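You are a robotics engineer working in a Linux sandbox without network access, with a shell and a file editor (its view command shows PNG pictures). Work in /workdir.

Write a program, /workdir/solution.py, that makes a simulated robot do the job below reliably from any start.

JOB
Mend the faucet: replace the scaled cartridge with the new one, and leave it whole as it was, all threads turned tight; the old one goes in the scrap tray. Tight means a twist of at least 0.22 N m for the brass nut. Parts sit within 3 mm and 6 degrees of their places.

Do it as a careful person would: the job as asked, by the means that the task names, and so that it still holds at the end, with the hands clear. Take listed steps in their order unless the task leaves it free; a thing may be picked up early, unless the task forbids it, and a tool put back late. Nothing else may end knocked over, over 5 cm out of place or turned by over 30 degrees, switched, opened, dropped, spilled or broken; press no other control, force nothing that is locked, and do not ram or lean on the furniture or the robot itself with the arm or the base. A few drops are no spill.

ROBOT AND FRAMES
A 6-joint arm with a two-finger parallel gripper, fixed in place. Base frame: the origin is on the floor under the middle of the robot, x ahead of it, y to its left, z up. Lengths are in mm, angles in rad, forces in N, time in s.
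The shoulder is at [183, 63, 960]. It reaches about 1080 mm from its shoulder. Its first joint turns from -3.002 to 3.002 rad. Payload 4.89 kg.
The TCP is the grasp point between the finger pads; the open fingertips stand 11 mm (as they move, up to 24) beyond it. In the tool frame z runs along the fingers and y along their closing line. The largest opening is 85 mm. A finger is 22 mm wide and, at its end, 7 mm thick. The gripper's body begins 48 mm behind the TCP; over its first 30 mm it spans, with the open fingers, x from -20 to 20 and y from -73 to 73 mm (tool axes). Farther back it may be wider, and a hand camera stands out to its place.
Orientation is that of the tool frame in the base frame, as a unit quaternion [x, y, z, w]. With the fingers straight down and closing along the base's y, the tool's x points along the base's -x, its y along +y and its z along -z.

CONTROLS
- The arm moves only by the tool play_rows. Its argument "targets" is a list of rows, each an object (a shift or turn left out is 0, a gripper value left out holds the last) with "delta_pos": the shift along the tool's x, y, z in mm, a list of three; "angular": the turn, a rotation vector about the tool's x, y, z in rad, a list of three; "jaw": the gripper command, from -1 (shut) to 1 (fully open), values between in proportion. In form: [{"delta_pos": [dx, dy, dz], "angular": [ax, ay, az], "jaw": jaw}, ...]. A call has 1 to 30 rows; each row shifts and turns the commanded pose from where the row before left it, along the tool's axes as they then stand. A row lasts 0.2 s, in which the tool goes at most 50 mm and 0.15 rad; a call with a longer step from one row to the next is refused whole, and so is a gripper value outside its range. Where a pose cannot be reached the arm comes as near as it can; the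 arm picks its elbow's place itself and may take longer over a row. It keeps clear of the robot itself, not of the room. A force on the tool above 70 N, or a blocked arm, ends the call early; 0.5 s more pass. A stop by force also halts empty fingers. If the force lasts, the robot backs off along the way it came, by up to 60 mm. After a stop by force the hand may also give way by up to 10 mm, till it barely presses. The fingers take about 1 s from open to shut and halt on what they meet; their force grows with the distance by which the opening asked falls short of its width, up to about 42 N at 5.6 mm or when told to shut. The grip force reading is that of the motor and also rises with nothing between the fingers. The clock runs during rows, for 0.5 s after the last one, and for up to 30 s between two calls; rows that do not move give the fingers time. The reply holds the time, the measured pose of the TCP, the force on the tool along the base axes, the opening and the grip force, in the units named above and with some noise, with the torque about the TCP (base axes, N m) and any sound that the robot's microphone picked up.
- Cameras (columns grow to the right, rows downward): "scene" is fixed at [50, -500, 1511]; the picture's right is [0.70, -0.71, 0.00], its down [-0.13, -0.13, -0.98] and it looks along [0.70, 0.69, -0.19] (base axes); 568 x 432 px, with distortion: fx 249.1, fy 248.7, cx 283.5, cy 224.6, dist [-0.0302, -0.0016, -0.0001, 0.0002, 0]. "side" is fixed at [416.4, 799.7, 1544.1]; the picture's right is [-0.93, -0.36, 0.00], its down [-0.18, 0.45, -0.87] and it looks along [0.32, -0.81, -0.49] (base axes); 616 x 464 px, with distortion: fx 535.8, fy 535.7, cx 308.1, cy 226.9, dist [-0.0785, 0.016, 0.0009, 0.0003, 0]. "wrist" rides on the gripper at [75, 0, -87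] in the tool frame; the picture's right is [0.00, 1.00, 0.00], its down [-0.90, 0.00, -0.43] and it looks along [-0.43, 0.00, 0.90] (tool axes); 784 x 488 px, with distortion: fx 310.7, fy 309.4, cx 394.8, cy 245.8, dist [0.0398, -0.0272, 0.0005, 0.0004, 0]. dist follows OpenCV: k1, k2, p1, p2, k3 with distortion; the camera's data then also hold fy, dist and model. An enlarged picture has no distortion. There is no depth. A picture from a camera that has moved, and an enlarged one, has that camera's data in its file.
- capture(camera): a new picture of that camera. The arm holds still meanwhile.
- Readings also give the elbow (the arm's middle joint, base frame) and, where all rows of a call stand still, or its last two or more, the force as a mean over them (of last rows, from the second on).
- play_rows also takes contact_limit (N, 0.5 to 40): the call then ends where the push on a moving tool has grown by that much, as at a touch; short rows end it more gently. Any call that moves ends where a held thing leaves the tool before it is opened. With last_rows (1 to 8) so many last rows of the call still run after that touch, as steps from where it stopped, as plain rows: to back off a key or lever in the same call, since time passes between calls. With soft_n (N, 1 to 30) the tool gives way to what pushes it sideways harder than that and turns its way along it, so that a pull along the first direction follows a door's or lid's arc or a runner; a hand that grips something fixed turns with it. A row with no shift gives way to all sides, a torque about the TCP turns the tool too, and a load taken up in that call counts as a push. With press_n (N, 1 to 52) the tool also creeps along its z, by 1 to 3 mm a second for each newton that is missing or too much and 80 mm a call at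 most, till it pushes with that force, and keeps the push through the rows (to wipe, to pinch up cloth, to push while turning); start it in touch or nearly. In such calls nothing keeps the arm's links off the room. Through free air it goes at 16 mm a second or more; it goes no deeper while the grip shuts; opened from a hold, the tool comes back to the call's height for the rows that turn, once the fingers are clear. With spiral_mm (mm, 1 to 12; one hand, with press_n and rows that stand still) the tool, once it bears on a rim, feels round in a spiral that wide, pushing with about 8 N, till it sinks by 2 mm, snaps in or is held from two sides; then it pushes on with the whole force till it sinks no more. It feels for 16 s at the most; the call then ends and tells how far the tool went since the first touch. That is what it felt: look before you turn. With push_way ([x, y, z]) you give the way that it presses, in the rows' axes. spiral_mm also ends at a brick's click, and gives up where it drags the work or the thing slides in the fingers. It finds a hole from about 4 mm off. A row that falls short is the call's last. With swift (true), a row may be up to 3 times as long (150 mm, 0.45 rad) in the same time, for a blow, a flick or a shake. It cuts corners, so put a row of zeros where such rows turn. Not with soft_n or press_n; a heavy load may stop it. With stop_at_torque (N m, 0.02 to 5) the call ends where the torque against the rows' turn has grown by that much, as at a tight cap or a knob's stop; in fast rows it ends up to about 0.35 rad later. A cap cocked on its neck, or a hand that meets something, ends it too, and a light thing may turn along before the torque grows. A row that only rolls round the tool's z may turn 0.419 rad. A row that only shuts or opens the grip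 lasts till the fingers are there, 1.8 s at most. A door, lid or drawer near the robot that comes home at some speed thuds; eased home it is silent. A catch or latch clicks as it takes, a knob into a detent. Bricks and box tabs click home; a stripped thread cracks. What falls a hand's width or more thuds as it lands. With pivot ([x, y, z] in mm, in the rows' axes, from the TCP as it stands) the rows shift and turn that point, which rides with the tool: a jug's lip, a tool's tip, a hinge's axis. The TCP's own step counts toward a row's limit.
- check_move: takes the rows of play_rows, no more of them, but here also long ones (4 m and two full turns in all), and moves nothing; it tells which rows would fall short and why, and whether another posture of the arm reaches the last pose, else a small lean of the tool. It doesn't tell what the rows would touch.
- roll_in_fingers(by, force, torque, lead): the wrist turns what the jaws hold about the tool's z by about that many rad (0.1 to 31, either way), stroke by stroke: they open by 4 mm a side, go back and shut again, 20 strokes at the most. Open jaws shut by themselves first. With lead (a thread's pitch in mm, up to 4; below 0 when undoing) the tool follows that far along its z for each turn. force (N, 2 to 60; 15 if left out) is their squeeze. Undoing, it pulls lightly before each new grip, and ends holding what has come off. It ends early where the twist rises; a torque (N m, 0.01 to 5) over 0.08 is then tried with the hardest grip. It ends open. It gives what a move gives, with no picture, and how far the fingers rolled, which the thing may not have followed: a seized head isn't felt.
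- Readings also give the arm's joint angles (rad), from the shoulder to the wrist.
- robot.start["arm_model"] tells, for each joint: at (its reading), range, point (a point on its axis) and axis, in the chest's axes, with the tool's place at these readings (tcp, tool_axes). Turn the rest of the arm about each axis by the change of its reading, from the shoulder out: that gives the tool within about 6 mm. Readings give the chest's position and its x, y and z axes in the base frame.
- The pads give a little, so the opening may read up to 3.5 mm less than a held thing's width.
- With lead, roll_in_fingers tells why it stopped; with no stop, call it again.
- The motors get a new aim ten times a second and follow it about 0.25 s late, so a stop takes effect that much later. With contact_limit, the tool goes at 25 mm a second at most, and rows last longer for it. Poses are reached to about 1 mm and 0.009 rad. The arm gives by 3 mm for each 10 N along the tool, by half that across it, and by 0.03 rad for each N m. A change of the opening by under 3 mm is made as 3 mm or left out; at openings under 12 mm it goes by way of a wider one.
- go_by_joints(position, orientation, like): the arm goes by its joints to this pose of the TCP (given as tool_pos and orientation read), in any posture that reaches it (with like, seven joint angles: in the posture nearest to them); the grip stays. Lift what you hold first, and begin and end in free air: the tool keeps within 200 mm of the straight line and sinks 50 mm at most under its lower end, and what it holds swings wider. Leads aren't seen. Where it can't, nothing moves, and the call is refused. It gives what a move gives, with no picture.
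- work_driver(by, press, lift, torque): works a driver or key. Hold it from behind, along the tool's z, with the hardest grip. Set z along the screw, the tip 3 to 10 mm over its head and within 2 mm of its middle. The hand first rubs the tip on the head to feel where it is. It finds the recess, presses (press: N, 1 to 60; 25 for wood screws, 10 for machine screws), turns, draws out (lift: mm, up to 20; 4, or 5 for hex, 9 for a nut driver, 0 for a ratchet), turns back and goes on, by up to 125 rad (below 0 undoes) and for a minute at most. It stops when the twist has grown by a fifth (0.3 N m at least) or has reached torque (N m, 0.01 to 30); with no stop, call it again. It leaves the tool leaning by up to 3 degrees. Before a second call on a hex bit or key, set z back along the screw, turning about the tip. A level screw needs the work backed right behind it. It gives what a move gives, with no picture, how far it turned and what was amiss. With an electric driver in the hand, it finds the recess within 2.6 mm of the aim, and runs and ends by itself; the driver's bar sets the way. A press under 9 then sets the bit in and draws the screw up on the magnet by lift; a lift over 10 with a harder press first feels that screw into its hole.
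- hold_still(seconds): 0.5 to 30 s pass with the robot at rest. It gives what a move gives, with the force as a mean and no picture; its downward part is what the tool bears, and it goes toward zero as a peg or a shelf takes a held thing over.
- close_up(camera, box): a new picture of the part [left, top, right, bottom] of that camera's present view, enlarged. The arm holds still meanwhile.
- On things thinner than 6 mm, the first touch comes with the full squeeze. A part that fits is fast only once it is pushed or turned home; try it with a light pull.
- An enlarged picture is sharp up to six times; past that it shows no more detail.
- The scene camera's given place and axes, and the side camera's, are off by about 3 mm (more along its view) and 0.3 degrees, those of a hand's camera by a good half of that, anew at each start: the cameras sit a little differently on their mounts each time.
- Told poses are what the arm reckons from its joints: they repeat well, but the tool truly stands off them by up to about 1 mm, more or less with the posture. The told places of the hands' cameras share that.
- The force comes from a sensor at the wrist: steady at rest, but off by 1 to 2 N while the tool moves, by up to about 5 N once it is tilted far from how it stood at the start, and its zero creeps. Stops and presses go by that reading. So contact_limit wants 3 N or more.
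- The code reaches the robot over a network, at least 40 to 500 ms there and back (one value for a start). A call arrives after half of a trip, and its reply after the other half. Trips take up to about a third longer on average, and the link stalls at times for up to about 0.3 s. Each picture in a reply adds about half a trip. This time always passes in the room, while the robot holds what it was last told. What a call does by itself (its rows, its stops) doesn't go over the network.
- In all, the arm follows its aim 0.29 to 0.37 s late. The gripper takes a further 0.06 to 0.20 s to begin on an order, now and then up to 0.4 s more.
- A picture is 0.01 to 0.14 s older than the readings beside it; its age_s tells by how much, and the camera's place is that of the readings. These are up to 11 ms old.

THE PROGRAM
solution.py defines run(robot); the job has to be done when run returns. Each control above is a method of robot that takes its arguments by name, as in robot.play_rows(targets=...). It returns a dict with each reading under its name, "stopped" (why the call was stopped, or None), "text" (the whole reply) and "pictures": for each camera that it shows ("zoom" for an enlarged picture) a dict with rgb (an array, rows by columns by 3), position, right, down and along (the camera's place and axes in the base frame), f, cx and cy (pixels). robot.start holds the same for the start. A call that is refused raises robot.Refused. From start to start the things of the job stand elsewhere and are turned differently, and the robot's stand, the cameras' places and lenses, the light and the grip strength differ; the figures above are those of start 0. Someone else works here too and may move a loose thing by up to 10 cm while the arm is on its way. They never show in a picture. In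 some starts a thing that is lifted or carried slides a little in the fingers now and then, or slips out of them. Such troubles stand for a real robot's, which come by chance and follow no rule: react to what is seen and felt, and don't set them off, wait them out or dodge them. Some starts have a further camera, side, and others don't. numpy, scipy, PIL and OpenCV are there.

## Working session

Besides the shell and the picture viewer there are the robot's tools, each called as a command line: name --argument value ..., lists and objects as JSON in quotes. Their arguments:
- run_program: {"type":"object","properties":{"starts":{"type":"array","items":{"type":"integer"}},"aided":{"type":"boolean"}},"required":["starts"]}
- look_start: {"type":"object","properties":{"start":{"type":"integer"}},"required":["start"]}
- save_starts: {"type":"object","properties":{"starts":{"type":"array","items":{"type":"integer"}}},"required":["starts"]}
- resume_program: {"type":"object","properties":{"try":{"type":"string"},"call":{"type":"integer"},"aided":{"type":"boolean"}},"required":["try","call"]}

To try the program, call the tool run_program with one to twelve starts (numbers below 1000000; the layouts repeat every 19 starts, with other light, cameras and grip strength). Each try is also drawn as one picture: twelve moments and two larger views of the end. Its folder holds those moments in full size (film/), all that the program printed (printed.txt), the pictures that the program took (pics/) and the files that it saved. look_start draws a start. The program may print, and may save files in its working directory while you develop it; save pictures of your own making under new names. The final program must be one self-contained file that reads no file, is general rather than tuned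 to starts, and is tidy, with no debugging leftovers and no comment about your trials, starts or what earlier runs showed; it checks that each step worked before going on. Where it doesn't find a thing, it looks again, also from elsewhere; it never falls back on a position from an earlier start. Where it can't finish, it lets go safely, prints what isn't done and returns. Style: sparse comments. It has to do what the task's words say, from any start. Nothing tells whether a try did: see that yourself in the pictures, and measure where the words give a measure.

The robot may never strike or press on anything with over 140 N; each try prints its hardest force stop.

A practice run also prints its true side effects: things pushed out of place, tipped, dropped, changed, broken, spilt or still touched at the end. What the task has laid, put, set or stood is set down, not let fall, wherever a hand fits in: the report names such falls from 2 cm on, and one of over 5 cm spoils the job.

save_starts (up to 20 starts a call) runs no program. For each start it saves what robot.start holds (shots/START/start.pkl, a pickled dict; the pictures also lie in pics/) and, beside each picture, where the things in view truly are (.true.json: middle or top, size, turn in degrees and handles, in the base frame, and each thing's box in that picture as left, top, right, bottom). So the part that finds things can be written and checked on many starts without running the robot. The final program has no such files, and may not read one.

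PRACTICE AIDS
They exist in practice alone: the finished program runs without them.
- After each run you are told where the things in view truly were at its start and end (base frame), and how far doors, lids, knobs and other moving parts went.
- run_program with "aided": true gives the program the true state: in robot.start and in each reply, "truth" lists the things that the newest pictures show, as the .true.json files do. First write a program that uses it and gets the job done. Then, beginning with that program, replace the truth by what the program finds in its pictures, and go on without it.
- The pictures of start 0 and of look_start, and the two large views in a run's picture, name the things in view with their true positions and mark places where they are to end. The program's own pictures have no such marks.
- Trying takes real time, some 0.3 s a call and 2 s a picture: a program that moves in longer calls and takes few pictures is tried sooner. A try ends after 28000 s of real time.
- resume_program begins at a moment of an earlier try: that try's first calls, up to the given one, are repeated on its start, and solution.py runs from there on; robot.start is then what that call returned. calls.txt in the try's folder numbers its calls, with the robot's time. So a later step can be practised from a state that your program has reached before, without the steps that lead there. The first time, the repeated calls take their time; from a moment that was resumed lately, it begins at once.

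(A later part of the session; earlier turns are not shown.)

View /workdir/my/m.png

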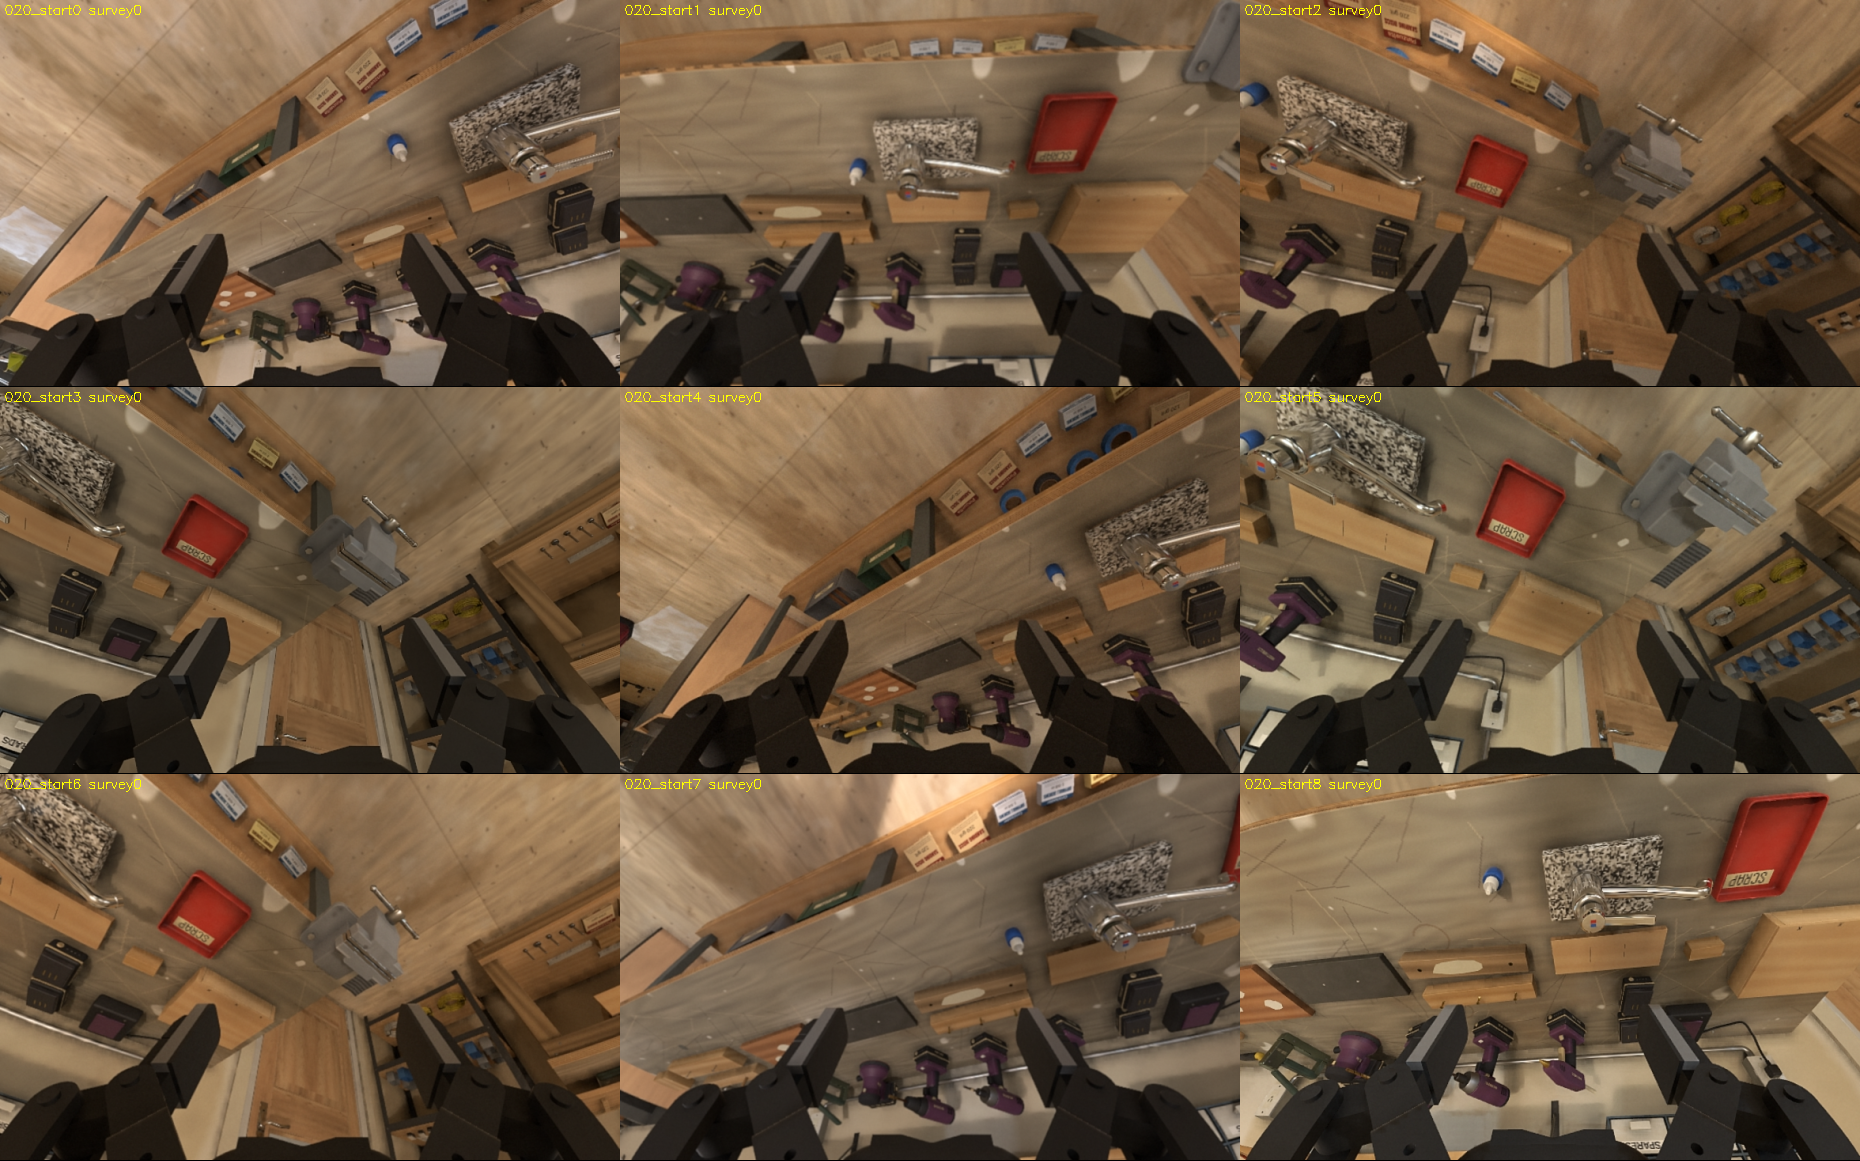

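```bash
cd /workdir && ls && cat vis.py
```

```text
__pycache__
aided1.py
dev.py
dv.py
exp_drop.py
last.sh
lay.py
lib.py
mont.py
mounts.pkl
my
ortho.py
ov.py
pics
runs
shots
show.py
solution.py
start0
t1.py
t2.py
t3.py
t4.py
tune.py
vis.py
from functools import cached_property

import cv2
import numpy as np
from scipy.optimize import least_squares
from scipy.spatial.transform import Rotation

UP = np.array([0.0, 0.0, 1.0])


def unit(angle):
    return np.array([np.cos(angle), np.sin(angle), 0.0])


def heading(v):
    return np.arctan2(v[1], v[0])


def wrap(angle, period=2 * np.pi):
    return (angle + period / 2) % period - period / 2


def turned(rotvec):
    return Rotation.from_rotvec(rotvec).as_matrix()


def at(xy, z):
    return np.array([xy[0], xy[1], z], float)


def apart(a, b):
    return np.hypot(a[0] - b[0], a[1] - b[1])


class View:
    def __init__(self, pic, mount):
        self.rgb = pic['rgb']
        self.f = np.array([pic['f'], pic.get('fy', pic['f'])])
        self.c = np.array([pic['cx'], pic['cy']])
        if 'dist' in pic:
            k = np.array([[self.f[0], 0, self.c[0]], [0, self.f[1], self.c[1]], [0, 0, 1]])
            self.rgb = cv2.undistort(self.rgb, k, np.array(pic['dist'], float))
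        self.told = np.array(pic['position'], float), np.column_stack([pic['right'], pic['down'], pic['along']])
        self.remount(mount)

    def remount(self, mount):
        pos, axes = self.told
        self.pos, self.axes = pos + axes @ mount[:3], axes @ turned(mount[3:])

    def pixel(self, points):
        v = (points - self.pos) @ self.axes
        return self.c + self.f * v[..., :2] / np.maximum(v[..., 2:], 1)

    def ray(self, pixel):
        v = (np.asarray(pixel) - self.c) / self.f
        return np.concatenate([v, np.ones_like(v[..., :1])], -1) @ self.axes.T

    def point(self, pixel, z):
        ray = self.ray(pixel)
        return self.pos + ray * (z - self.pos[2]) / np.minimum(ray[..., 2:], -1e-3)

    @cached_property
    def tensor(self):
        image = cv2.GaussianBlur(np.log(self.rgb.astype(np.float32) + 20), (0, 0), 1.3)
        gx, gy = cv2.Sobel(image, -1, 1, 0), cv2.Sobel(image, -1, 0, 1)
        tensor = np.dstack([(gx * gx).sum(2), (gx * gy).sum(2), (gy * gy).sum(2)])
        return tensor / np.clip(np.percentile(tensor[..., 0] + tensor[..., 2], 30), 5e-4, 1e-2)

    def edges(self, pixels, normals):
        """Gradient strength along the normals, and how edge-like it is (0 to 1)."""
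        xx, xy, yy = np.moveaxis(cv2.remap(self.tensor, pixels.astype(np.float32), None, cv2.INTER_LINEAR), -1, 0)
        nx, ny = normals[..., 0], normals[..., 1]
        across = np.maximum(xx * nx * nx + 2 * xy * nx * ny + yy * ny * ny, 0)
        return np.sqrt(across), across / (across + 12 * np.abs(xx + yy - across) + 8)

    def normals(self, points, tangents):
        way = self.pixel(points + tangents) - self.pixel(points)
        return way[..., ::-1] * [1, -1] / (np.linalg.norm(way, axis=-1, keepdims=True) + 1e-9)


def blobs(mask, least):
    count, labels, stats, _ = cv2.connectedComponentsWithStats(mask.astype(np.uint8))
    order = 1 + np.argsort(-stats[1:, 4])
    return [np.argwhere(labels == k)[:, ::-1].astype(float) for k in order[:40] if stats[k, 4] >= least]


def find_logo(view):
    r, g, b = np.moveaxis(np.log(cv2.GaussianBlur(view.rgb.astype(np.float32), (0, 0), 0.8) + 8), 2, 0)
    best = None
    reds = blobs((r - g > 0.65) & (g - b < 0.45 * (r - g)), 12)
    for blue in blobs(b - r > 0.2, 12):
        for red in reds:
            size = np.sqrt((len(red) + len(blue)) / 2)
            odd = abs(np.log(len(red) / len(blue))) + 2 * abs(np.log(apart(red.mean(0), blue.mean(0)) / size))
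            if odd < 0.9 and (best is None or odd < best[0]):
                best = odd, blue, red
    return best


def solve_mount(sights, guess, top=None):
    def misfit(q):
        side = 3.34 * unit(q[9] + np.pi / 2)
        out = [q[:3] / 1.5, q[3:6] / 0.003, [] if top is None else [(q[8] - top) / 0.2]]
        for view, pixels in sights:
            view.remount(q[:6])
            scale = np.linalg.norm(view.pos - q[6:9])
            out.append((view.pixel(np.array([q[6:9] - side, q[6:9] + side])) - pixels).ravel() / view.f[0] * scale / (0.0008 * scale))
        return np.concatenate(out)
    fit = least_squares(misfit, np.r_[np.zeros(6), guess], x_scale=np.r_[1, 1, 1, .005, .005, .005, 1, 1, 1, .1], loss='soft_l1')
    return fit.x[:6], fit.x[6:9], fit.x[9], fit.fun


class Part:
    """A solid of revolution, given by its profile (r, z), with its foot at the origin and its axis along z."""

    def __init__(self, name, profile, creases, width, grip, sides=48, handle=None):
        self.name, self.width, self.grip, self.sides, self.handle = name, width, grip, sides, handle
        profile = np.array(profile, float)
        self.radius, self.height = profile.max(0)
        self.section = np.zeros((400, 160), np.uint8)
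        cv2.fillPoly(self.section, [np.int32(np.round(profile * 5 + [0, 10]))], 1)
        self.section = cv2.erode(self.section, np.ones((3, 3), np.uint8))
        pitch, lines = 2 * np.pi / sides, []
        spun = lambda rz, k: rz[0] * unit(k * pitch) + rz[1] * UP
        faces = (np.roll(profile, -1, 0) - profile)[:, ::-1] * [1, -1]
        for i, (vertex, following) in enumerate(zip(profile, np.roll(profile, -1, 0))):
            stride = 1 if sides < 48 or vertex[0] > 15 else 2
            for k in range(0, sides, stride) if vertex[0] else ():
                pair = spun(faces[i - 1], k + stride / 2), spun(faces[i], k + stride / 2)
                lines.append((spun(vertex, k), spun(vertex, k + stride), *((UP, -UP) if i in creases else pair)))
            for k in range(sides) if faces[i][0] > 1.5 else ():
                lines.append((spun(vertex, k), spun(following, k), spun(faces[i], k - 0.5), spun(faces[i], k + 0.5)))
        if handle:
            centre, axes, half = handle
            x, y, z = axes.T * half[:, None]
            for a in (-1, 1):
                lines += [(centre + a * y + b * z - x, centre + a * y + b * z + x, a * y, b * z) for b in (-1, 1)]
                lines.append((centre + x + a * z - y, centre + x + a * z + y, x, a * z))
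        samples = []
        for a, b, first, second in lines:
            length = np.linalg.norm(b - a)
            count = max(1, round(length / 3))
            samples += [(a + (b - a) * (i + 0.5) / count, (b - a) / length, first, second) for i in range(count)]
        self.points, self.tangents, self.first, self.second = np.moveaxis(samples, 1, 0)

    def solid(self, p):
        pitch = 2 * np.pi / self.sides
        r = np.hypot(p[..., 0], p[..., 1]) * np.cos(np.arctan2(p[..., 1], p[..., 0]) % pitch - pitch / 2) / np.cos(pitch / 2)
        inside = self.section[np.clip(p[..., 2] * 5 + 10.5, 0, 399).astype(int), np.minimum(r * 5 + 0.5, 159).astype(int)] > 0
        if self.handle:
            centre, axes, half = self.handle
            inside |= (np.abs((p - centre) @ axes) < half - 0.3).all(-1)
        return inside

    def outline(self, eye):
        """Points and tangents of the edges that show from eye, all in the part's frame."""
        sight = eye - self.points
        edge = np.flatnonzero((sight * self.first).sum(1) * (sight * self.second).sum(1) < 0)
        sight = sight[edge] / np.linalg.norm(sight[edge], axis=1, keepdims=True)
        edge = edge[~self.solid(self.points[edge, None] + sight[:, None] * np.geomspace(0.8, 60, 30)[:, None]).any(1)]
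        return self.points[edge], self.tangents[edge]


def seen_edges(part, view, foot, axes):
    points, tangents = part.outline((view.pos - foot) @ axes)
    points = foot + points @ axes.T
    return points, view.normals(points, tangents @ axes.T)


def match(view, points, normals, tolerance):
    """For each point: the offset (mm) of the likeliest edge along its normal, and how good that edge is."""
    scale = view.f[0] / ((points - view.pos) @ view.axes[:, 2])
    reach = np.ceil(2.5 * tolerance * scale.mean()) + 1
    steps = np.arange(-reach, reach + 1)
    strength, quality = view.edges(view.pixel(points)[:, None] + steps[:, None] * normals[:, None], normals[:, None])
    left, mid, right = strength[:, :-2], strength[:, 1:-1], strength[:, 2:]
    offset = (steps[1:-1] + np.clip((right - left) / np.maximum(4 * mid - 2 * left - 2 * right, 1e-6), -0.5, 0.5)) / scale[:, None]
    merit = quality[:, 1:-1] * (mid > left) * (mid >= right) * np.exp(-0.5 * (offset / tolerance) ** 2)
    pick = np.arange(len(points)), np.argmax(merit * mid ** 0.3, 1)
    return offset[pick], merit[pick], scale


def refine(part, views, foot, axes, slack, tolerances=(2, 1.4, 1, 0.7, 0.5, 0.4, 0.3, 0.3)):
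    """Pulls a pose onto the edges in the views. slack (6 x n) spans the shifts and turns that it may make."""
    moved = np.zeros(slack.shape[1])
    for tolerance in tolerances:
        rows, gaps, merits = [], [], []
        centre = foot + axes[:, 2] * part.height / 2
        for view in views:
            points, normals = seen_edges(part, view, foot, axes)
            offset, merit, scale = match(view, points, normals, tolerance)
            v = (points - view.pos) @ view.axes
            way = np.column_stack([normals, -(normals * v[:, :2]).sum(1) / v[:, 2]]) @ view.axes.T
            rows.append(np.hstack([way, np.cross(points - centre, way)]) @ slack)
            gaps.append(offset)
            merits.append(merit)
        rows, gaps, merits = np.vstack(rows), np.concatenate(gaps), np.concatenate(merits)
        weighed = rows.T * merits / (2 * tolerance) ** 2
        step = np.linalg.solve(weighed @ rows + np.eye(len(moved)), weighed @ gaps - moved)
        moved += step
        shift, turn = np.split(slack @ step, 2)
        axes = turned(turn) @ axes
        foot = centre + shift - axes[:, 2] * part.height / 2
    return merits.mean(), foot, axes


CARTRIDGE = [(0, 0), (16, 0), (17.3, 1.5), (17.3, 32.2), (16.2, 34), (12, 34), (12, 54.5), (11, 56), (5, 56), (5, 72.5), (4, 74), (0, 74)]
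LEVER = Part('lever', [(0, 17), (6.8, 17), (6.8, 0), (20, 0), (20, 20.4), (16.7, 25.5), (0, 25.5)], [2, 3, 5], 40, 25,
             handle=(np.array([50.3, 0, 27]), turned([0, -0.19, 0]), np.array([37, 6.8, 3.4])))
DOME = Part('dome', [(25, 0), (27.5, 0), (27.4, 24.5), (24, 30.8), (17, 32), (13.4, 32), (13.4, 30), (21, 29.5), (25, 24)], [0, 1, 5], 54, 26)
NUT = Part('nut', [(21.5, 0), (23.9, 0), (24, 19.4), (23.5, 23), (12.5, 23), (12.7, 15.5), (21.5, 15.5)], [0, 1, 3, 4, 5], 46.4, 25.5, sides=12)
OLD = Part('old cartridge', CARTRIDGE, [5], 23.6, 62)
NEW = Part('new cartridge', CARTRIDGE, [5], 23.6, 62)
```

```bash
cd /workdir && cat aided1.py
```

```text
import numpy as np, pickle
from scipy.spatial.transform import Rotation as Rot
UP=np.array([0,0,1.])
def unit(a): return np.array([np.cos(a),np.sin(a),0.])
def wrap(a,p=2*np.pi): return (a+p/2)%p-p/2
def turned(rv): return Rot.from_rotvec(rv).as_matrix()
def facing(yaw,lean=(0,0,0)):
    x=unit(yaw); return turned(lean)@np.column_stack([x,np.cross(-UP,x),-UP])
def at(xy,z): return np.array([xy[0],xy[1],z],float)
LOG=open('log.txt','w')
def log(*a): print(*a,file=LOG,flush=True)
class Arm:
    def __init__(s,robot):
        s.robot=robot; s.now=robot.start; s.data=[]
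        s.pivot=np.array(robot.start['arm_model']['point'][0][:2])
        w=robot.start['pictures']['wrist']; s.lens=w
        s.cam_at=s.rot.T@(w['position']-s.pos); s.cam_axes=s.rot.T@np.column_stack([w['right'],w['down'],w['along']])
        s.aim=s.state(); s.truth={}
    @property
    def pos(s): return np.array(s.now['tool_pos'],float)
    @property
    def rot(s): return Rot.from_quat(s.now['orientation']).as_matrix()
    def state(s):
        R=s.rot; k=np.cross(-UP,R[:,2]); n=np.linalg.norm(k)
        lean=k/max(n,1e-9)*np.arctan2(n,-R[2,2]); x=turned(-lean)@R[:,0]
        j=s.now['joint angles']; g=j[0]+np.pi-j[-1]
        return np.r_[s.pos,g+wrap(np.arctan2(x[1],x[0])-g),lean[:2]]
    def mid(s,xy):
        d=np.array(xy[:2])-s.pivot
        return np.arctan2(d[1],d[0])-np.arcsin(134/np.linalg.norm(d))+np.pi
    def play(s,rows,tag='',**kw):
        r=s.now=s.robot.play_rows(targets=rows,**kw)
        st=s.state()
        ex=[l for l in r['text'].split('\n') if l.split(':')[0] not in ('clock','tool_pos','orientation','wrist_force','torque','opening','grasp_force','joint angles','elbow','chest position','chest axes','joints allow a turn about the tool\'s z of')]
        log(f"{tag} t={r['clock']} p={r['tool_pos']} yaw={np.degrees(st[3]):.1f} F={r['wrist_force']} T={r['torque']} op={r['opening']} gf={r['grasp_force']} j6={r['joint angles'][-1]}",[e[:90] for e in ex] or '')
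        return r
    def go(s,pos=None,yaw=None,lean=None,step=45,turn=0.14,jaw=None,still=0,free=True,tag='go',**kw):
        a=s.aim.copy(); b=a.copy()
        if pos is not None: b[:3]=pos
        if yaw is not None: b[3]=yaw
        b[4:]=0 if lean is None else lean[:2]
        d=b-a
        n=max(1,int(np.ceil(max(np.linalg.norm(d[:3])/step,np.linalg.norm(d[3:])/turn))))
        Rs=[facing(q[3],[*q[4:],0]) for q in (a+d*i/n for i in range(n+1))]
        rows=[{'delta_pos':(Rs[i].T@d[:3]/n).tolist(),'angular':Rot.from_matrix(Rs[i].T@Rs[i+1]).as_rotvec().tolist()} for i in range(n)]+[{} for _ in range(still)]
        if jaw is not None: rows[0]['jaw']=float(np.clip(jaw/42.5-1,-1,1))
        for i in range(0,len(rows),30):
            r=s.play(rows[i:i+30],tag,**kw)
            if r['stopped'] or 'out of reach' in r['text']:
                s.aim=s.state(); return r
        s.aim=b+(0.3*(s.state()-b) if free else 0)
        return r
    def roll(s,by,**kw):
        n=int(np.ceil(abs(by)/0.4)); r=s.play([{'angular':[0,0,by/n]}]*n,'roll',**kw); s.aim[3]-=by; return r
    def jaw(s,mm): return s.play([{'jaw':float(np.clip(mm/42.5-1,-1,1))}],f'jaw{mm}')
    def shot(s,tag,pt=None,half=45):
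        if pt is None:
            r=s.robot.capture(camera='wrist'); p=r['pictures']['wrist']
        else:
            v=s.cam_axes.T@(s.rot.T@(pt-s.pos)-s.cam_at); L=s.lens; H,W=L['rgb'].shape[:2]
            h=min(half*L['f']/v[2],H/2); w=h*W/H
            u=np.clip(L['cx']+L['f']*v[0]/v[2],w,W-w); q=np.clip(L['cy']+L['f']*v[1]/v[2],h,H-h)
            r=s.robot.close_up(camera='wrist',box=[int(u-w),int(q-h),int(u+w),int(q+h)]); p=r['pictures']['zoom']
        T={}
        for t in r['truth']:
            if 'centre' in t and 'size' in t: T[t['name']]=t
        for n,t in T.items():
            o=s.truth.get(n)
            if o is None and n in NAMES or o and (np.abs(np.subtract(o['centre'],t['centre'])).max()>1 or abs(o['yaw']-t['yaw'])>1 or abs(o['tilt']-t['tilt'])>0):
                log('     TRUE',tag,n,t['centre'],t['yaw'],t['tilt'],t['foot_top_z'],'rel',np.round(s.rot.T@(t['centre']-s.pos),1))
        s.truth.update(T)
        s.data.append(dict(tag=tag,pic=p,now={k:v for k,v in s.now.items() if k not in('pictures','truth')},truth=T))
NAMES=['faucet lever','faucet dome','brass nut','scaled cartridge','new cartridge','scrap tray','kitchen faucet']
GRIP={'faucet lever':25,'faucet dome':26,'brass nut':25.5,'scaled cartridge':62,'new cartridge':62}
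WIDE={'faucet lever':40,'faucet dome':55,'brass nut':47,'scaled cartridge':24,'new cartridge':24}
TALL={'faucet lever':26,'faucet dome':32,'brass nut':23,'scaled cartridge':74,'new cartridge':74}
class Lost(Exception): pass
def run(robot):
    a=Arm(robot)
    try: job(a,robot)
    except Lost as e:
        print('LOST',e)
        a.go(at(a.pos,1040),jaw=85); a.shot('lost'); robot.hold_still(seconds=2); a.shot('lost'); print([(n,t['centre'],t['tilt']) for n,t in a.truth.items() if n in NAMES[:5]])
    finally: pickle.dump(a.data,open('data.pkl','wb'))
def job(a,robot):
    B=880
    for t in robot.start['truth']:
        if 'centre' in t and 'size' in t: a.truth[t['name']]=t
    az=np.arctan2(a.pos[1],a.pos[0])
    def survey(az,tag):
        p=at(a.pivot,1290)+520*unit(az)
        a.go(p,az+np.pi,-0.3*unit(az+np.pi/2)); a.shot(tag)
    survey(az,'survey0')
    d=np.array(a.truth['faucet dome']['centre'][:2])-a.pivot; az=np.arctan2(d[1],d[0])
    survey(az,'survey1')
    def foot(n):
        t=a.truth[n]; c=at(t['centre'],t['foot_top_z'][0])
        return c+33.7*unit(np.radians(t['yaw']))*(n=='faucet lever')
    F=foot('faucet dome'); head=np.radians(a.truth['faucet lever']['yaw'])+np.pi
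    V=unit(head); U=unit(head-np.pi/2)
    a.shot('slab',at(F,960),150)
    def near(y,xy,per=2*np.pi): m=a.mid(xy); return m+wrap(y-m,per)
    def ceil(xy): return 718+np.sqrt(max(812**2-(np.sqrt(np.sum((xy[:2]-a.pivot)**2)-134**2)-100)**2,0))
    Z=at(F,0)-230*V
    R=Z[:2]-a.pivot; az=np.arctan2(R[1],R[0])
    a.go(at(Z,1150)-130*unit(az),az+np.pi); a.shot('zone')
    a.go(at(F,1120)-60*unit(az),a.mid(F)); a.shot('lever0',at(F,1041),60)
    m=a.mid(F)
    for k in (-2.6,-1.0,0.55,2.1):
        a.go(at(F,1080),m+k); a.shot('cal',at(F,1041),28)
    F=foot('faucet dome')
    a.go(at(F,1072),near(head+np.pi,F),jaw=0,still=5)
    a.go(at(F,1055),step=1.5,contact_limit=4,tag='touchtop')
    a.go(at(F,1075),jaw=70,still=3)
    N=foot('new cartridge')
    taken=[N[:2]]; spots={}
    for n in ('faucet lever','brass nut','faucet dome'):
        best=None
        for u in range(-110,71,10):
            for v in range(-130,-460,-10):
                p=F+u*U+v*V
                out=-unit(a.mid(p))[:2]
                pts=[p[:2]]+([p[:2]+60*out] if n=='faucet lever' else [])
                if n=='faucet lever' and u>20: continue
                if np.linalg.norm(p[:2]-a.pivot)>850 or min(np.linalg.norm(q-t) for q in pts for t in taken)<95: continue
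                c=np.hypot(1.5*(u+60),v+(330 if n=='faucet lever' else 0))
                if best is None or c<best[0]: best=c,p,pts,(u,v)
        spots[n]=at(best[1],B); taken+=best[2]; log(n,best[3])
    def check(n,r):
        if r['stopped'] or abs(a.now['opening']-WIDE[n])>5: raise Lost(f"{n}: {r['stopped']}")
    def hand(n,tag):
        a.shot(tag+':'+n,a.pos+UP*(TALL[n]/2-GRIP[n]),50)
        d=a.rot.T@(foot(n)-a.pos)-[0,0,GRIP[n]]
        if np.abs(d).max()>2.5 or a.truth[n]['tilt']>1: print('SLID',tag,n,np.round(d,1),a.truth[n]['tilt'])
    def travel(xy,z,yaw,**kw):
        p=a.aim[:3].copy(); rs=[]
        way=[at(p,min(z,ceil(p)))]
        L=np.linalg.norm(xy[:2]-p[:2])
        for q in (p+(at(xy,0)-at(p,0))*t for t in (0.5,1)): way.append(at(q,min(z,ceil(q))))
        if z>p[2]+2:
            r=a.go(way[0],**kw)
            if r['stopped']: return r
        return a.go(way[-1],yaw,**kw)
    def park(n,p,yaw,floor=B):
        check(n,travel(p,max(a.aim[2],1040+GRIP[n]*(n!='scaled cartridge')),yaw,step=30))
        check(n,a.go(at(p,floor+GRIP[n]+18),step=30))
        hand(n,'down')
        a.go(at(p,floor+GRIP[n]-12),step=2,contact_limit=4,tag='set')
        a.jaw(WIDE[n]+22)
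        a.go(at(p,floor+TALL[n]+40),step=25,jaw=85)
        a.shot('parked:'+n,at(p,floor+TALL[n]/2),55)
    def pick(n,yaw):
        for k in range(3):
            p=foot(n); travel(p,1060,near(yaw(),p,per[n]),jaw=85)
            a.go(at(p,B+TALL[n]+40))
            a.shot('pick:'+n,at(p,B+TALL[n]/2),55)
            if np.linalg.norm(foot(n)-p)<3: break
            print('MOVED',n,foot(n)-p)
        if a.truth[n]['tilt']>5: raise Lost(n+' is tipped')
        a.go(at(p,B+GRIP[n]),near(yaw(),p,per[n]),step=15,jaw=WIDE[n]+22)
        a.jaw(WIDE[n]-3.5); check(n,a.now); hand(n,'grip')
    per={'faucet lever':2*np.pi,'faucet dome':2*np.pi,'brass nut':np.pi/6,'new cartridge':0.01}
    # lever
    n='faucet lever'
    a.go(at(F,1015+GRIP[n]),step=15); a.jaw(0); hand(n,'grip')
    for i in range(8):
        r=a.go(a.aim[:3]+3*UP,step=1.5,still=2,free=False,tag='pull')
        if r.get('heard'): break
    print('PULL',i)
    a.jaw(WIDE[n]-3.5); check(n,a.go(at(F,1040+GRIP[n]),step=10)); hand(n,'up')
    park(n,spots[n],a.mid(spots[n]))
    n='faucet dome'; dy=a.mid(F)
    travel(F,1070,dy); a.shot('on:'+n,at(F,1000),45)
    a.go(at(F,974+GRIP[n]),step=20); a.jaw(WIDE[n]-4.5); hand(n,'grip')
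    check(n,a.go(at(F,1040+GRIP[n]),step=10)); hand(n,'up')
    park(n,spots[n],a.mid(spots[n]))
    n='brass nut'
    travel(F,1060,dy); a.shot('on:'+n,at(F,995),45)
    flat=lambda: np.radians(a.truth['brass nut']['yaw']+15)
    y=m-2.62+wrap(flat()-m+2.62,np.pi/6); S=np.radians(300)
    a.go(at(F,976+GRIP[n]),y,step=15,jaw=60)
    z=976+GRIP[n]; done=0
    for k in range(7):
        a.jaw(0)
        if k==0:
            a.go(at(F,z+2.5+S/np.pi),y+S,free=False,tag='undo',still=2)
        else: a.go(at(F,z+2.5+S/np.pi),y+S,free=False,tag='undo',still=2)
        r=a.go(at(F,z+6+S/np.pi),step=2,still=3,free=False,tag='tug')
        a.shot('undo',a.pos,50)
        if a.pos[2]>z+S/np.pi+4: break
        z+=S/np.pi
        a.go(at(F,z),free=False); a.jaw(58); a.roll(S)
    a.jaw(WIDE[n]-4)
    check(n,a.go(at(F,1040+GRIP[n]),step=10)); hand(n,'up')
    park(n,spots[n],a.mid(spots[n]))
    n='scaled cartridge'
    T=at(a.truth['scrap tray']['centre'],884)
    travel(F,1065,dy); a.shot('on:'+n,at(F,995),45)
    a.go(at(F,958+GRIP[n]),step=15,jaw=46); a.jaw(0); hand(n,'grip')
    print('OUT',a.go(a.aim[:3]+10*UP,step=2,still=3,free=False,tag='pull')['wrist_force'])
    a.jaw(WIDE[n]-3.5); check(n,a.go(at(F,1012+GRIP[n]),step=10)); hand(n,'up')
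    check(n,travel(T,1012+GRIP[n],a.mid(T),step=30)); a.shot('tray')
    print('TRAY',at(a.truth['scrap tray']['centre'],884)-T); T=at(a.truth['scrap tray']['centre'],884)
    park(n,T,a.mid(T),884)
    n='new cartridge'
    travel(F,1060,dy); a.shot('seat',at(F,985),40)
    pick(n,lambda:a.mid(foot(n)))
    check(n,travel(F,1003+GRIP[n],dy,step=30)); 
    check(n,a.go(at(F,995+GRIP[n]),step=4)); hand(n,'over'); a.jaw(0)
    print('INS',a.go(at(F,970+GRIP[n]),step=2,free=False,still=3,tag='ins')['wrist_force'])
    a.go(at(F,935+GRIP[n]),step=2,free=False,contact_limit=25,tag='ins')
    hand(n,'in')
    a.jaw(46); a.go(at(F,1065),step=15); a.jaw(0)
    a.go(at(F,1045),step=1.5,contact_limit=4,tag='touchstem')
    a.go(at(F,1065),jaw=85,still=3);a.shot('on:'+n,at(F,995),45)
    n='brass nut'
    pick(n,flat)
    y=m+2.62
    check(n,travel(F,1040+GRIP[n],y,step=30)); check(n,a.go(at(F,1036+GRIP[n]),step=4)); hand(n,'over')
    a.go(at(F,975+GRIP[n]),step=3,contact_limit=6,tag='nut on'); hand(n,'in'); a.jaw(58); a.go(at(F,foot(n)[2]+GRIP[n]),step=5); a.jaw(0)
    z=a.pos[2]; tot=0
    for k in range(3):
        if k: a.jaw(58); a.roll(-S); a.go(at(F,z)); a.jaw(0)
        z-=S/np.pi
        r=a.go(at(F,z-2*(k==0)),y-S,free=False,stop_at_torque=0.4,tag='screw',still=2); tot+=y-a.state()[3]
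    a.jaw(58); a.roll(-S); a.go(at(F,z)); a.jaw(0)
    a.go(at(F,z-0.7),y-2.2,free=False,stop_at_torque=0.4,tag='screw',still=2)
    r=a.go(at(F,z-1.3),y-4,turn=0.03,free=False,stop_at_torque=0.3,tag='tight')
    print('TOTAL',tot+y-a.state()[3]); a.play([{}]*3,'still'); tz=[]
    for i in range(25):
        q=[a.go(yaw=a.aim[3]-0.025,free=False,still=1,tag='step')['torque'][2]]+[a.play([{}],'still')['torque'][2] for _ in range(2)]
        tz.append(q)
        if np.median(q)>0.42: break
    print('TIGHT',tz,tot+y-a.state()[3])
    a.jaw(70); a.go(at(F,1060),step=20,jaw=85); a.shot('on:'+n,at(F,995),45)
    n='faucet dome'
    pick(n,lambda:a.mid(foot(n)))
    check(n,travel(F,1040+GRIP[n],dy,step=30)); check(n,a.go(at(F,1036+GRIP[n]),step=4)); hand(n,'over')
    a.go(at(F,965+GRIP[n]),step=3,contact_limit=6,tag='dome on'); hand(n,'in')
    a.jaw(85); a.go(at(F,1060),step=20); a.shot('on:'+n,at(F,995),45)
    n='faucet lever'
    pick(n,lambda:np.radians(a.truth[n]['yaw']))
    y=near(a.aim[3]+head-np.pi-np.radians(a.truth[n]['yaw']),F)
    check(n,travel(F,1040+GRIP[n],y,step=30)); check(n,a.go(at(F,1036+GRIP[n]),step=4)); hand(n,'over')
    a.go(at(F,1005+GRIP[n]),step=2,contact_limit=5,tag='lever on'); a.jaw(0)
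    for i in range(8):
        r=a.go(a.aim[:3]-2*UP,step=1,still=2,free=False,tag='push')
        if r.get('heard'): break
    print('PUSH',i,r['wrist_force'],r.get('heard'))
    a.go(a.pos,free=False)
    a.jaw(70); a.go(at(F,1075),step=15); a.jaw(0)
    a.go(at(F,1055),step=1.5,contact_limit=4,tag='touchtop')
    a.go(at(F,1085),jaw=85,still=3); a.shot('end',at(F,1020),60)
    a.go(at(F,1150)-200*unit(a.mid(F)+np.pi))
```

```bash
cd /workdir && cat dv.py show.py dev.py exp_drop.py last.sh; cat solution.py; nproc; free -g
```

```text
from vis import *
from show import *
import pickle,glob
np.set_printoptions(suppress=True,precision=2,linewidth=200)
M=pickle.load(open('mounts.pkl','rb'))
def overlay(part,v,foot,axes,half=None,size=600):
    P,n=seen_edges(part,v,foot,axes); p=v.pixel(P)
    c=(p.min(0)+p.max(0))/2; h=half or (p.max(0)-p.min(0)).max()*0.56; s=size/2/h
    A=np.array([[s,0,size/2-s*c[0]],[0,s,size/2-s*c[1]]])
    im=cv2.warpAffine(v.rgb,A,(size,size),flags=cv2.INTER_CUBIC)
    im=np.uint8(np.clip(im*(150/max(np.percentile(im,75),1)),0,255))
    _,m,_=match(v,P,n,0.3)
    for q,w in zip(p,m): cv2.circle(im,tuple(np.int32(np.round((q*s+A[:,2])*4))),6,(0,255,0) if w>0.4 else (255,0,255),-1,cv2.LINE_AA,2)
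    return im
def grid(ims,cols,out='my/m.png'):
    ims=list(ims)
    while len(ims)%cols: ims.append(ims[0]*0)
    cv2.imwrite(out,np.vstack([np.hstack(ims[i:i+cols]) for i in range(0,len(ims),cols)])[:,:,::-1])
def views(d,tag,m=None):
    if m is None: m=M['020_'+d.split('_')[1]][0]
    return [View(e['pic'],m) for e in loadrun(d) if e['tag']==tag]
rz=lambda a:turned([0,0,a])
XY=np.diag([5,5,0,0,0,0.1]); FREE=np.diag([5,5,1,.05,.05,.1])
import sys,pickle,cv2,numpy as np
def loadrun(d): return pickle.load(open(f'runs/{d}/data.pkl','rb'))
def tile(ims,cols,w,out='my/m.png'):
    o=[]
    for lab,im in ims:
        h=int(w*0.625); s=min(w/im.shape[1],h/im.shape[0])
        im=cv2.resize(np.ascontiguousarray(im[:,:,::-1]),None,fx=s,fy=s,interpolation=cv2.INTER_AREA if s<1 else cv2.INTER_CUBIC)
        c=np.zeros((h,w,3),np.uint8); c[:min(h,im.shape[0]),:min(w,im.shape[1])]=im[:h,:w]
        cv2.putText(c,lab,(4,14),0,0.45,(0,255,255),1); o.append(c)
    while len(o)%cols: o.append(o[0]*0)
    cv2.imwrite(out,np.vstack([np.hstack(o[i:i+cols]) for i in range(0,len(o),cols)]))
if __name__=='__main__':
    cols,w=int(sys.argv[1]),int(sys.argv[2]); ims=[]
    for a in sys.argv[3:]:
        d,tags=a.split('=')
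        D=loadrun(d)
        for t in tags.split(','):
            ims+=[(d+' '+e['tag'],e['pic']['rgb']) for e in D if e['tag'].startswith(t)]
    tile(ims,cols,w)
import pickle,numpy as np
class Proxy:
    def __init__(s,robot,layout):
        s._r=robot; st=dict(robot.start)
        base=pickle.load(open(f'/workdir/shots/{layout}/start.pkl','rb'))
        st.setdefault('arm_model',base['arm_model'])
        if 'tool_pos' not in st or 'wrist' not in st.get('pictures',{}):
            st.update(robot.hold_still(seconds=0.5)); st['pictures']=robot.capture(camera='wrist')['pictures']
        s.start=st
    def __getattr__(s,k): return getattr(s._r,k)
import sys; sys.path.insert(0,'/workdir')
from aided1 import *
from dev import Proxy
def go(robot,layout,seed,F,head,tilted):
    rng=np.random.default_rng(seed)
    robot=Proxy(robot,layout); a=Arm(robot); B=880
    V=unit(head); U=unit(head-np.pi/2); F=at(F,0)
    def look(p,tag,side=0,half=75,z=1085):
        az=np.arctan2(*(p[:2]-a.pivot)[::-1]); q=at(p,z)-35*unit(az)+side*unit(az+np.pi/2)
        a.go(q,np.arctan2(*(q[:2]-a.pivot)[::-1])+np.pi); a.shot(tag,at(p,B+15),half)
    a.go(at(a.pos,1090),jaw=85); a.shot('all'); look(F-200*V,'all',half=300); a.shot('all')
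    def foot(n):
        t=a.truth[n]; return at(t['centre'],t['foot_top_z'][0])+33.7*unit(np.radians(t['yaw']))*(n=='faucet lever')
    try:
        for n,u,v in (('faucet lever',10,-390),('faucet dome',30,-290),('brass nut',0,-200),('new cartridge',-30,-130),('scaled cartridge',-95,150)):
            out=[]
            for k in range(6):
                p=foot(n); y=a.mid(p)
                if n=='faucet lever': y+=wrap(np.radians(a.truth[n]['yaw'])-y)
                if n=='brass nut': y+=wrap(np.radians(a.truth[n]['yaw']+15)-y,np.pi/6)
                if abs(y-a.mid(p))>2.9: break
                a.go(at(a.pos,1085)); a.go(at(p,1085),y,jaw=WIDE[n]+16); a.go(at(p,p[2]+GRIP[n]),step=25); a.jaw(WIDE[n]-3.5)
                a.go(at(p,1040+GRIP[n]),step=30)
                q=F+u*U+v*V; d=rng.uniform(0,6.28)
                a.go(at(q,1040+GRIP[n]-(60 if tilted else 0)),a.mid(q),lean=unit(d)*tilted,step=30)
                e=rng.uniform(0,6.28)
                a.go(a.aim[:3]+(0 if tilted else 60)*unit(e)*[0.3,1,0],lean=unit(d)*tilted,step=20,jaw=85,still=8)
                a.go(at(a.pos,1090)); a.shot('after')
                t=a.truth[n]; out.append((t['tilt'],t['foot_top_z'],np.round(np.array(t['centre'][:2])-q[:2]).tolist()))
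                if t['tilt']>3 or abs(t['foot_top_z'][0]-880)>2: break
            print(n,out)
        for n in NAMES[:5]:
            p=np.array(a.truth[n]['centre'])
            if p[2]<800: continue
            for side in (-90,90): look(p,'lie:'+n,side)
            print(n,a.truth[n])
    finally: pickle.dump(a.data,open('data.pkl','wb'))
d=$(ls -d runs/* | tail -1); echo $d; grep -v "^      \[.stopped in row[^,]*,[^,]*\]$" $d/printed.txt | sed 's/the force on the tool changed.*/contact/' | cut -c1-${1:-230}; tail -1 $d/calls.txt; date
import sys; sys.path.insert(0,'/workdir')
import exp_drop,numpy as np
def run(robot): exp_drop.go(robot,1,0,(765,-70),np.pi/2,0)
2
               total        used        free      shared  buff/cache   available
Mem:               3           0           3           0           0           3
Swap:              0           0           0
```

```bash
cd /workdir && python3 show.py 3 640 020_start0=survey0,survey1,zone 020_start1=survey0,survey1,zone 020_start4=survey0,survey1,zone 020_start7=survey0,survey1,zone
```

```text
(no output)
```

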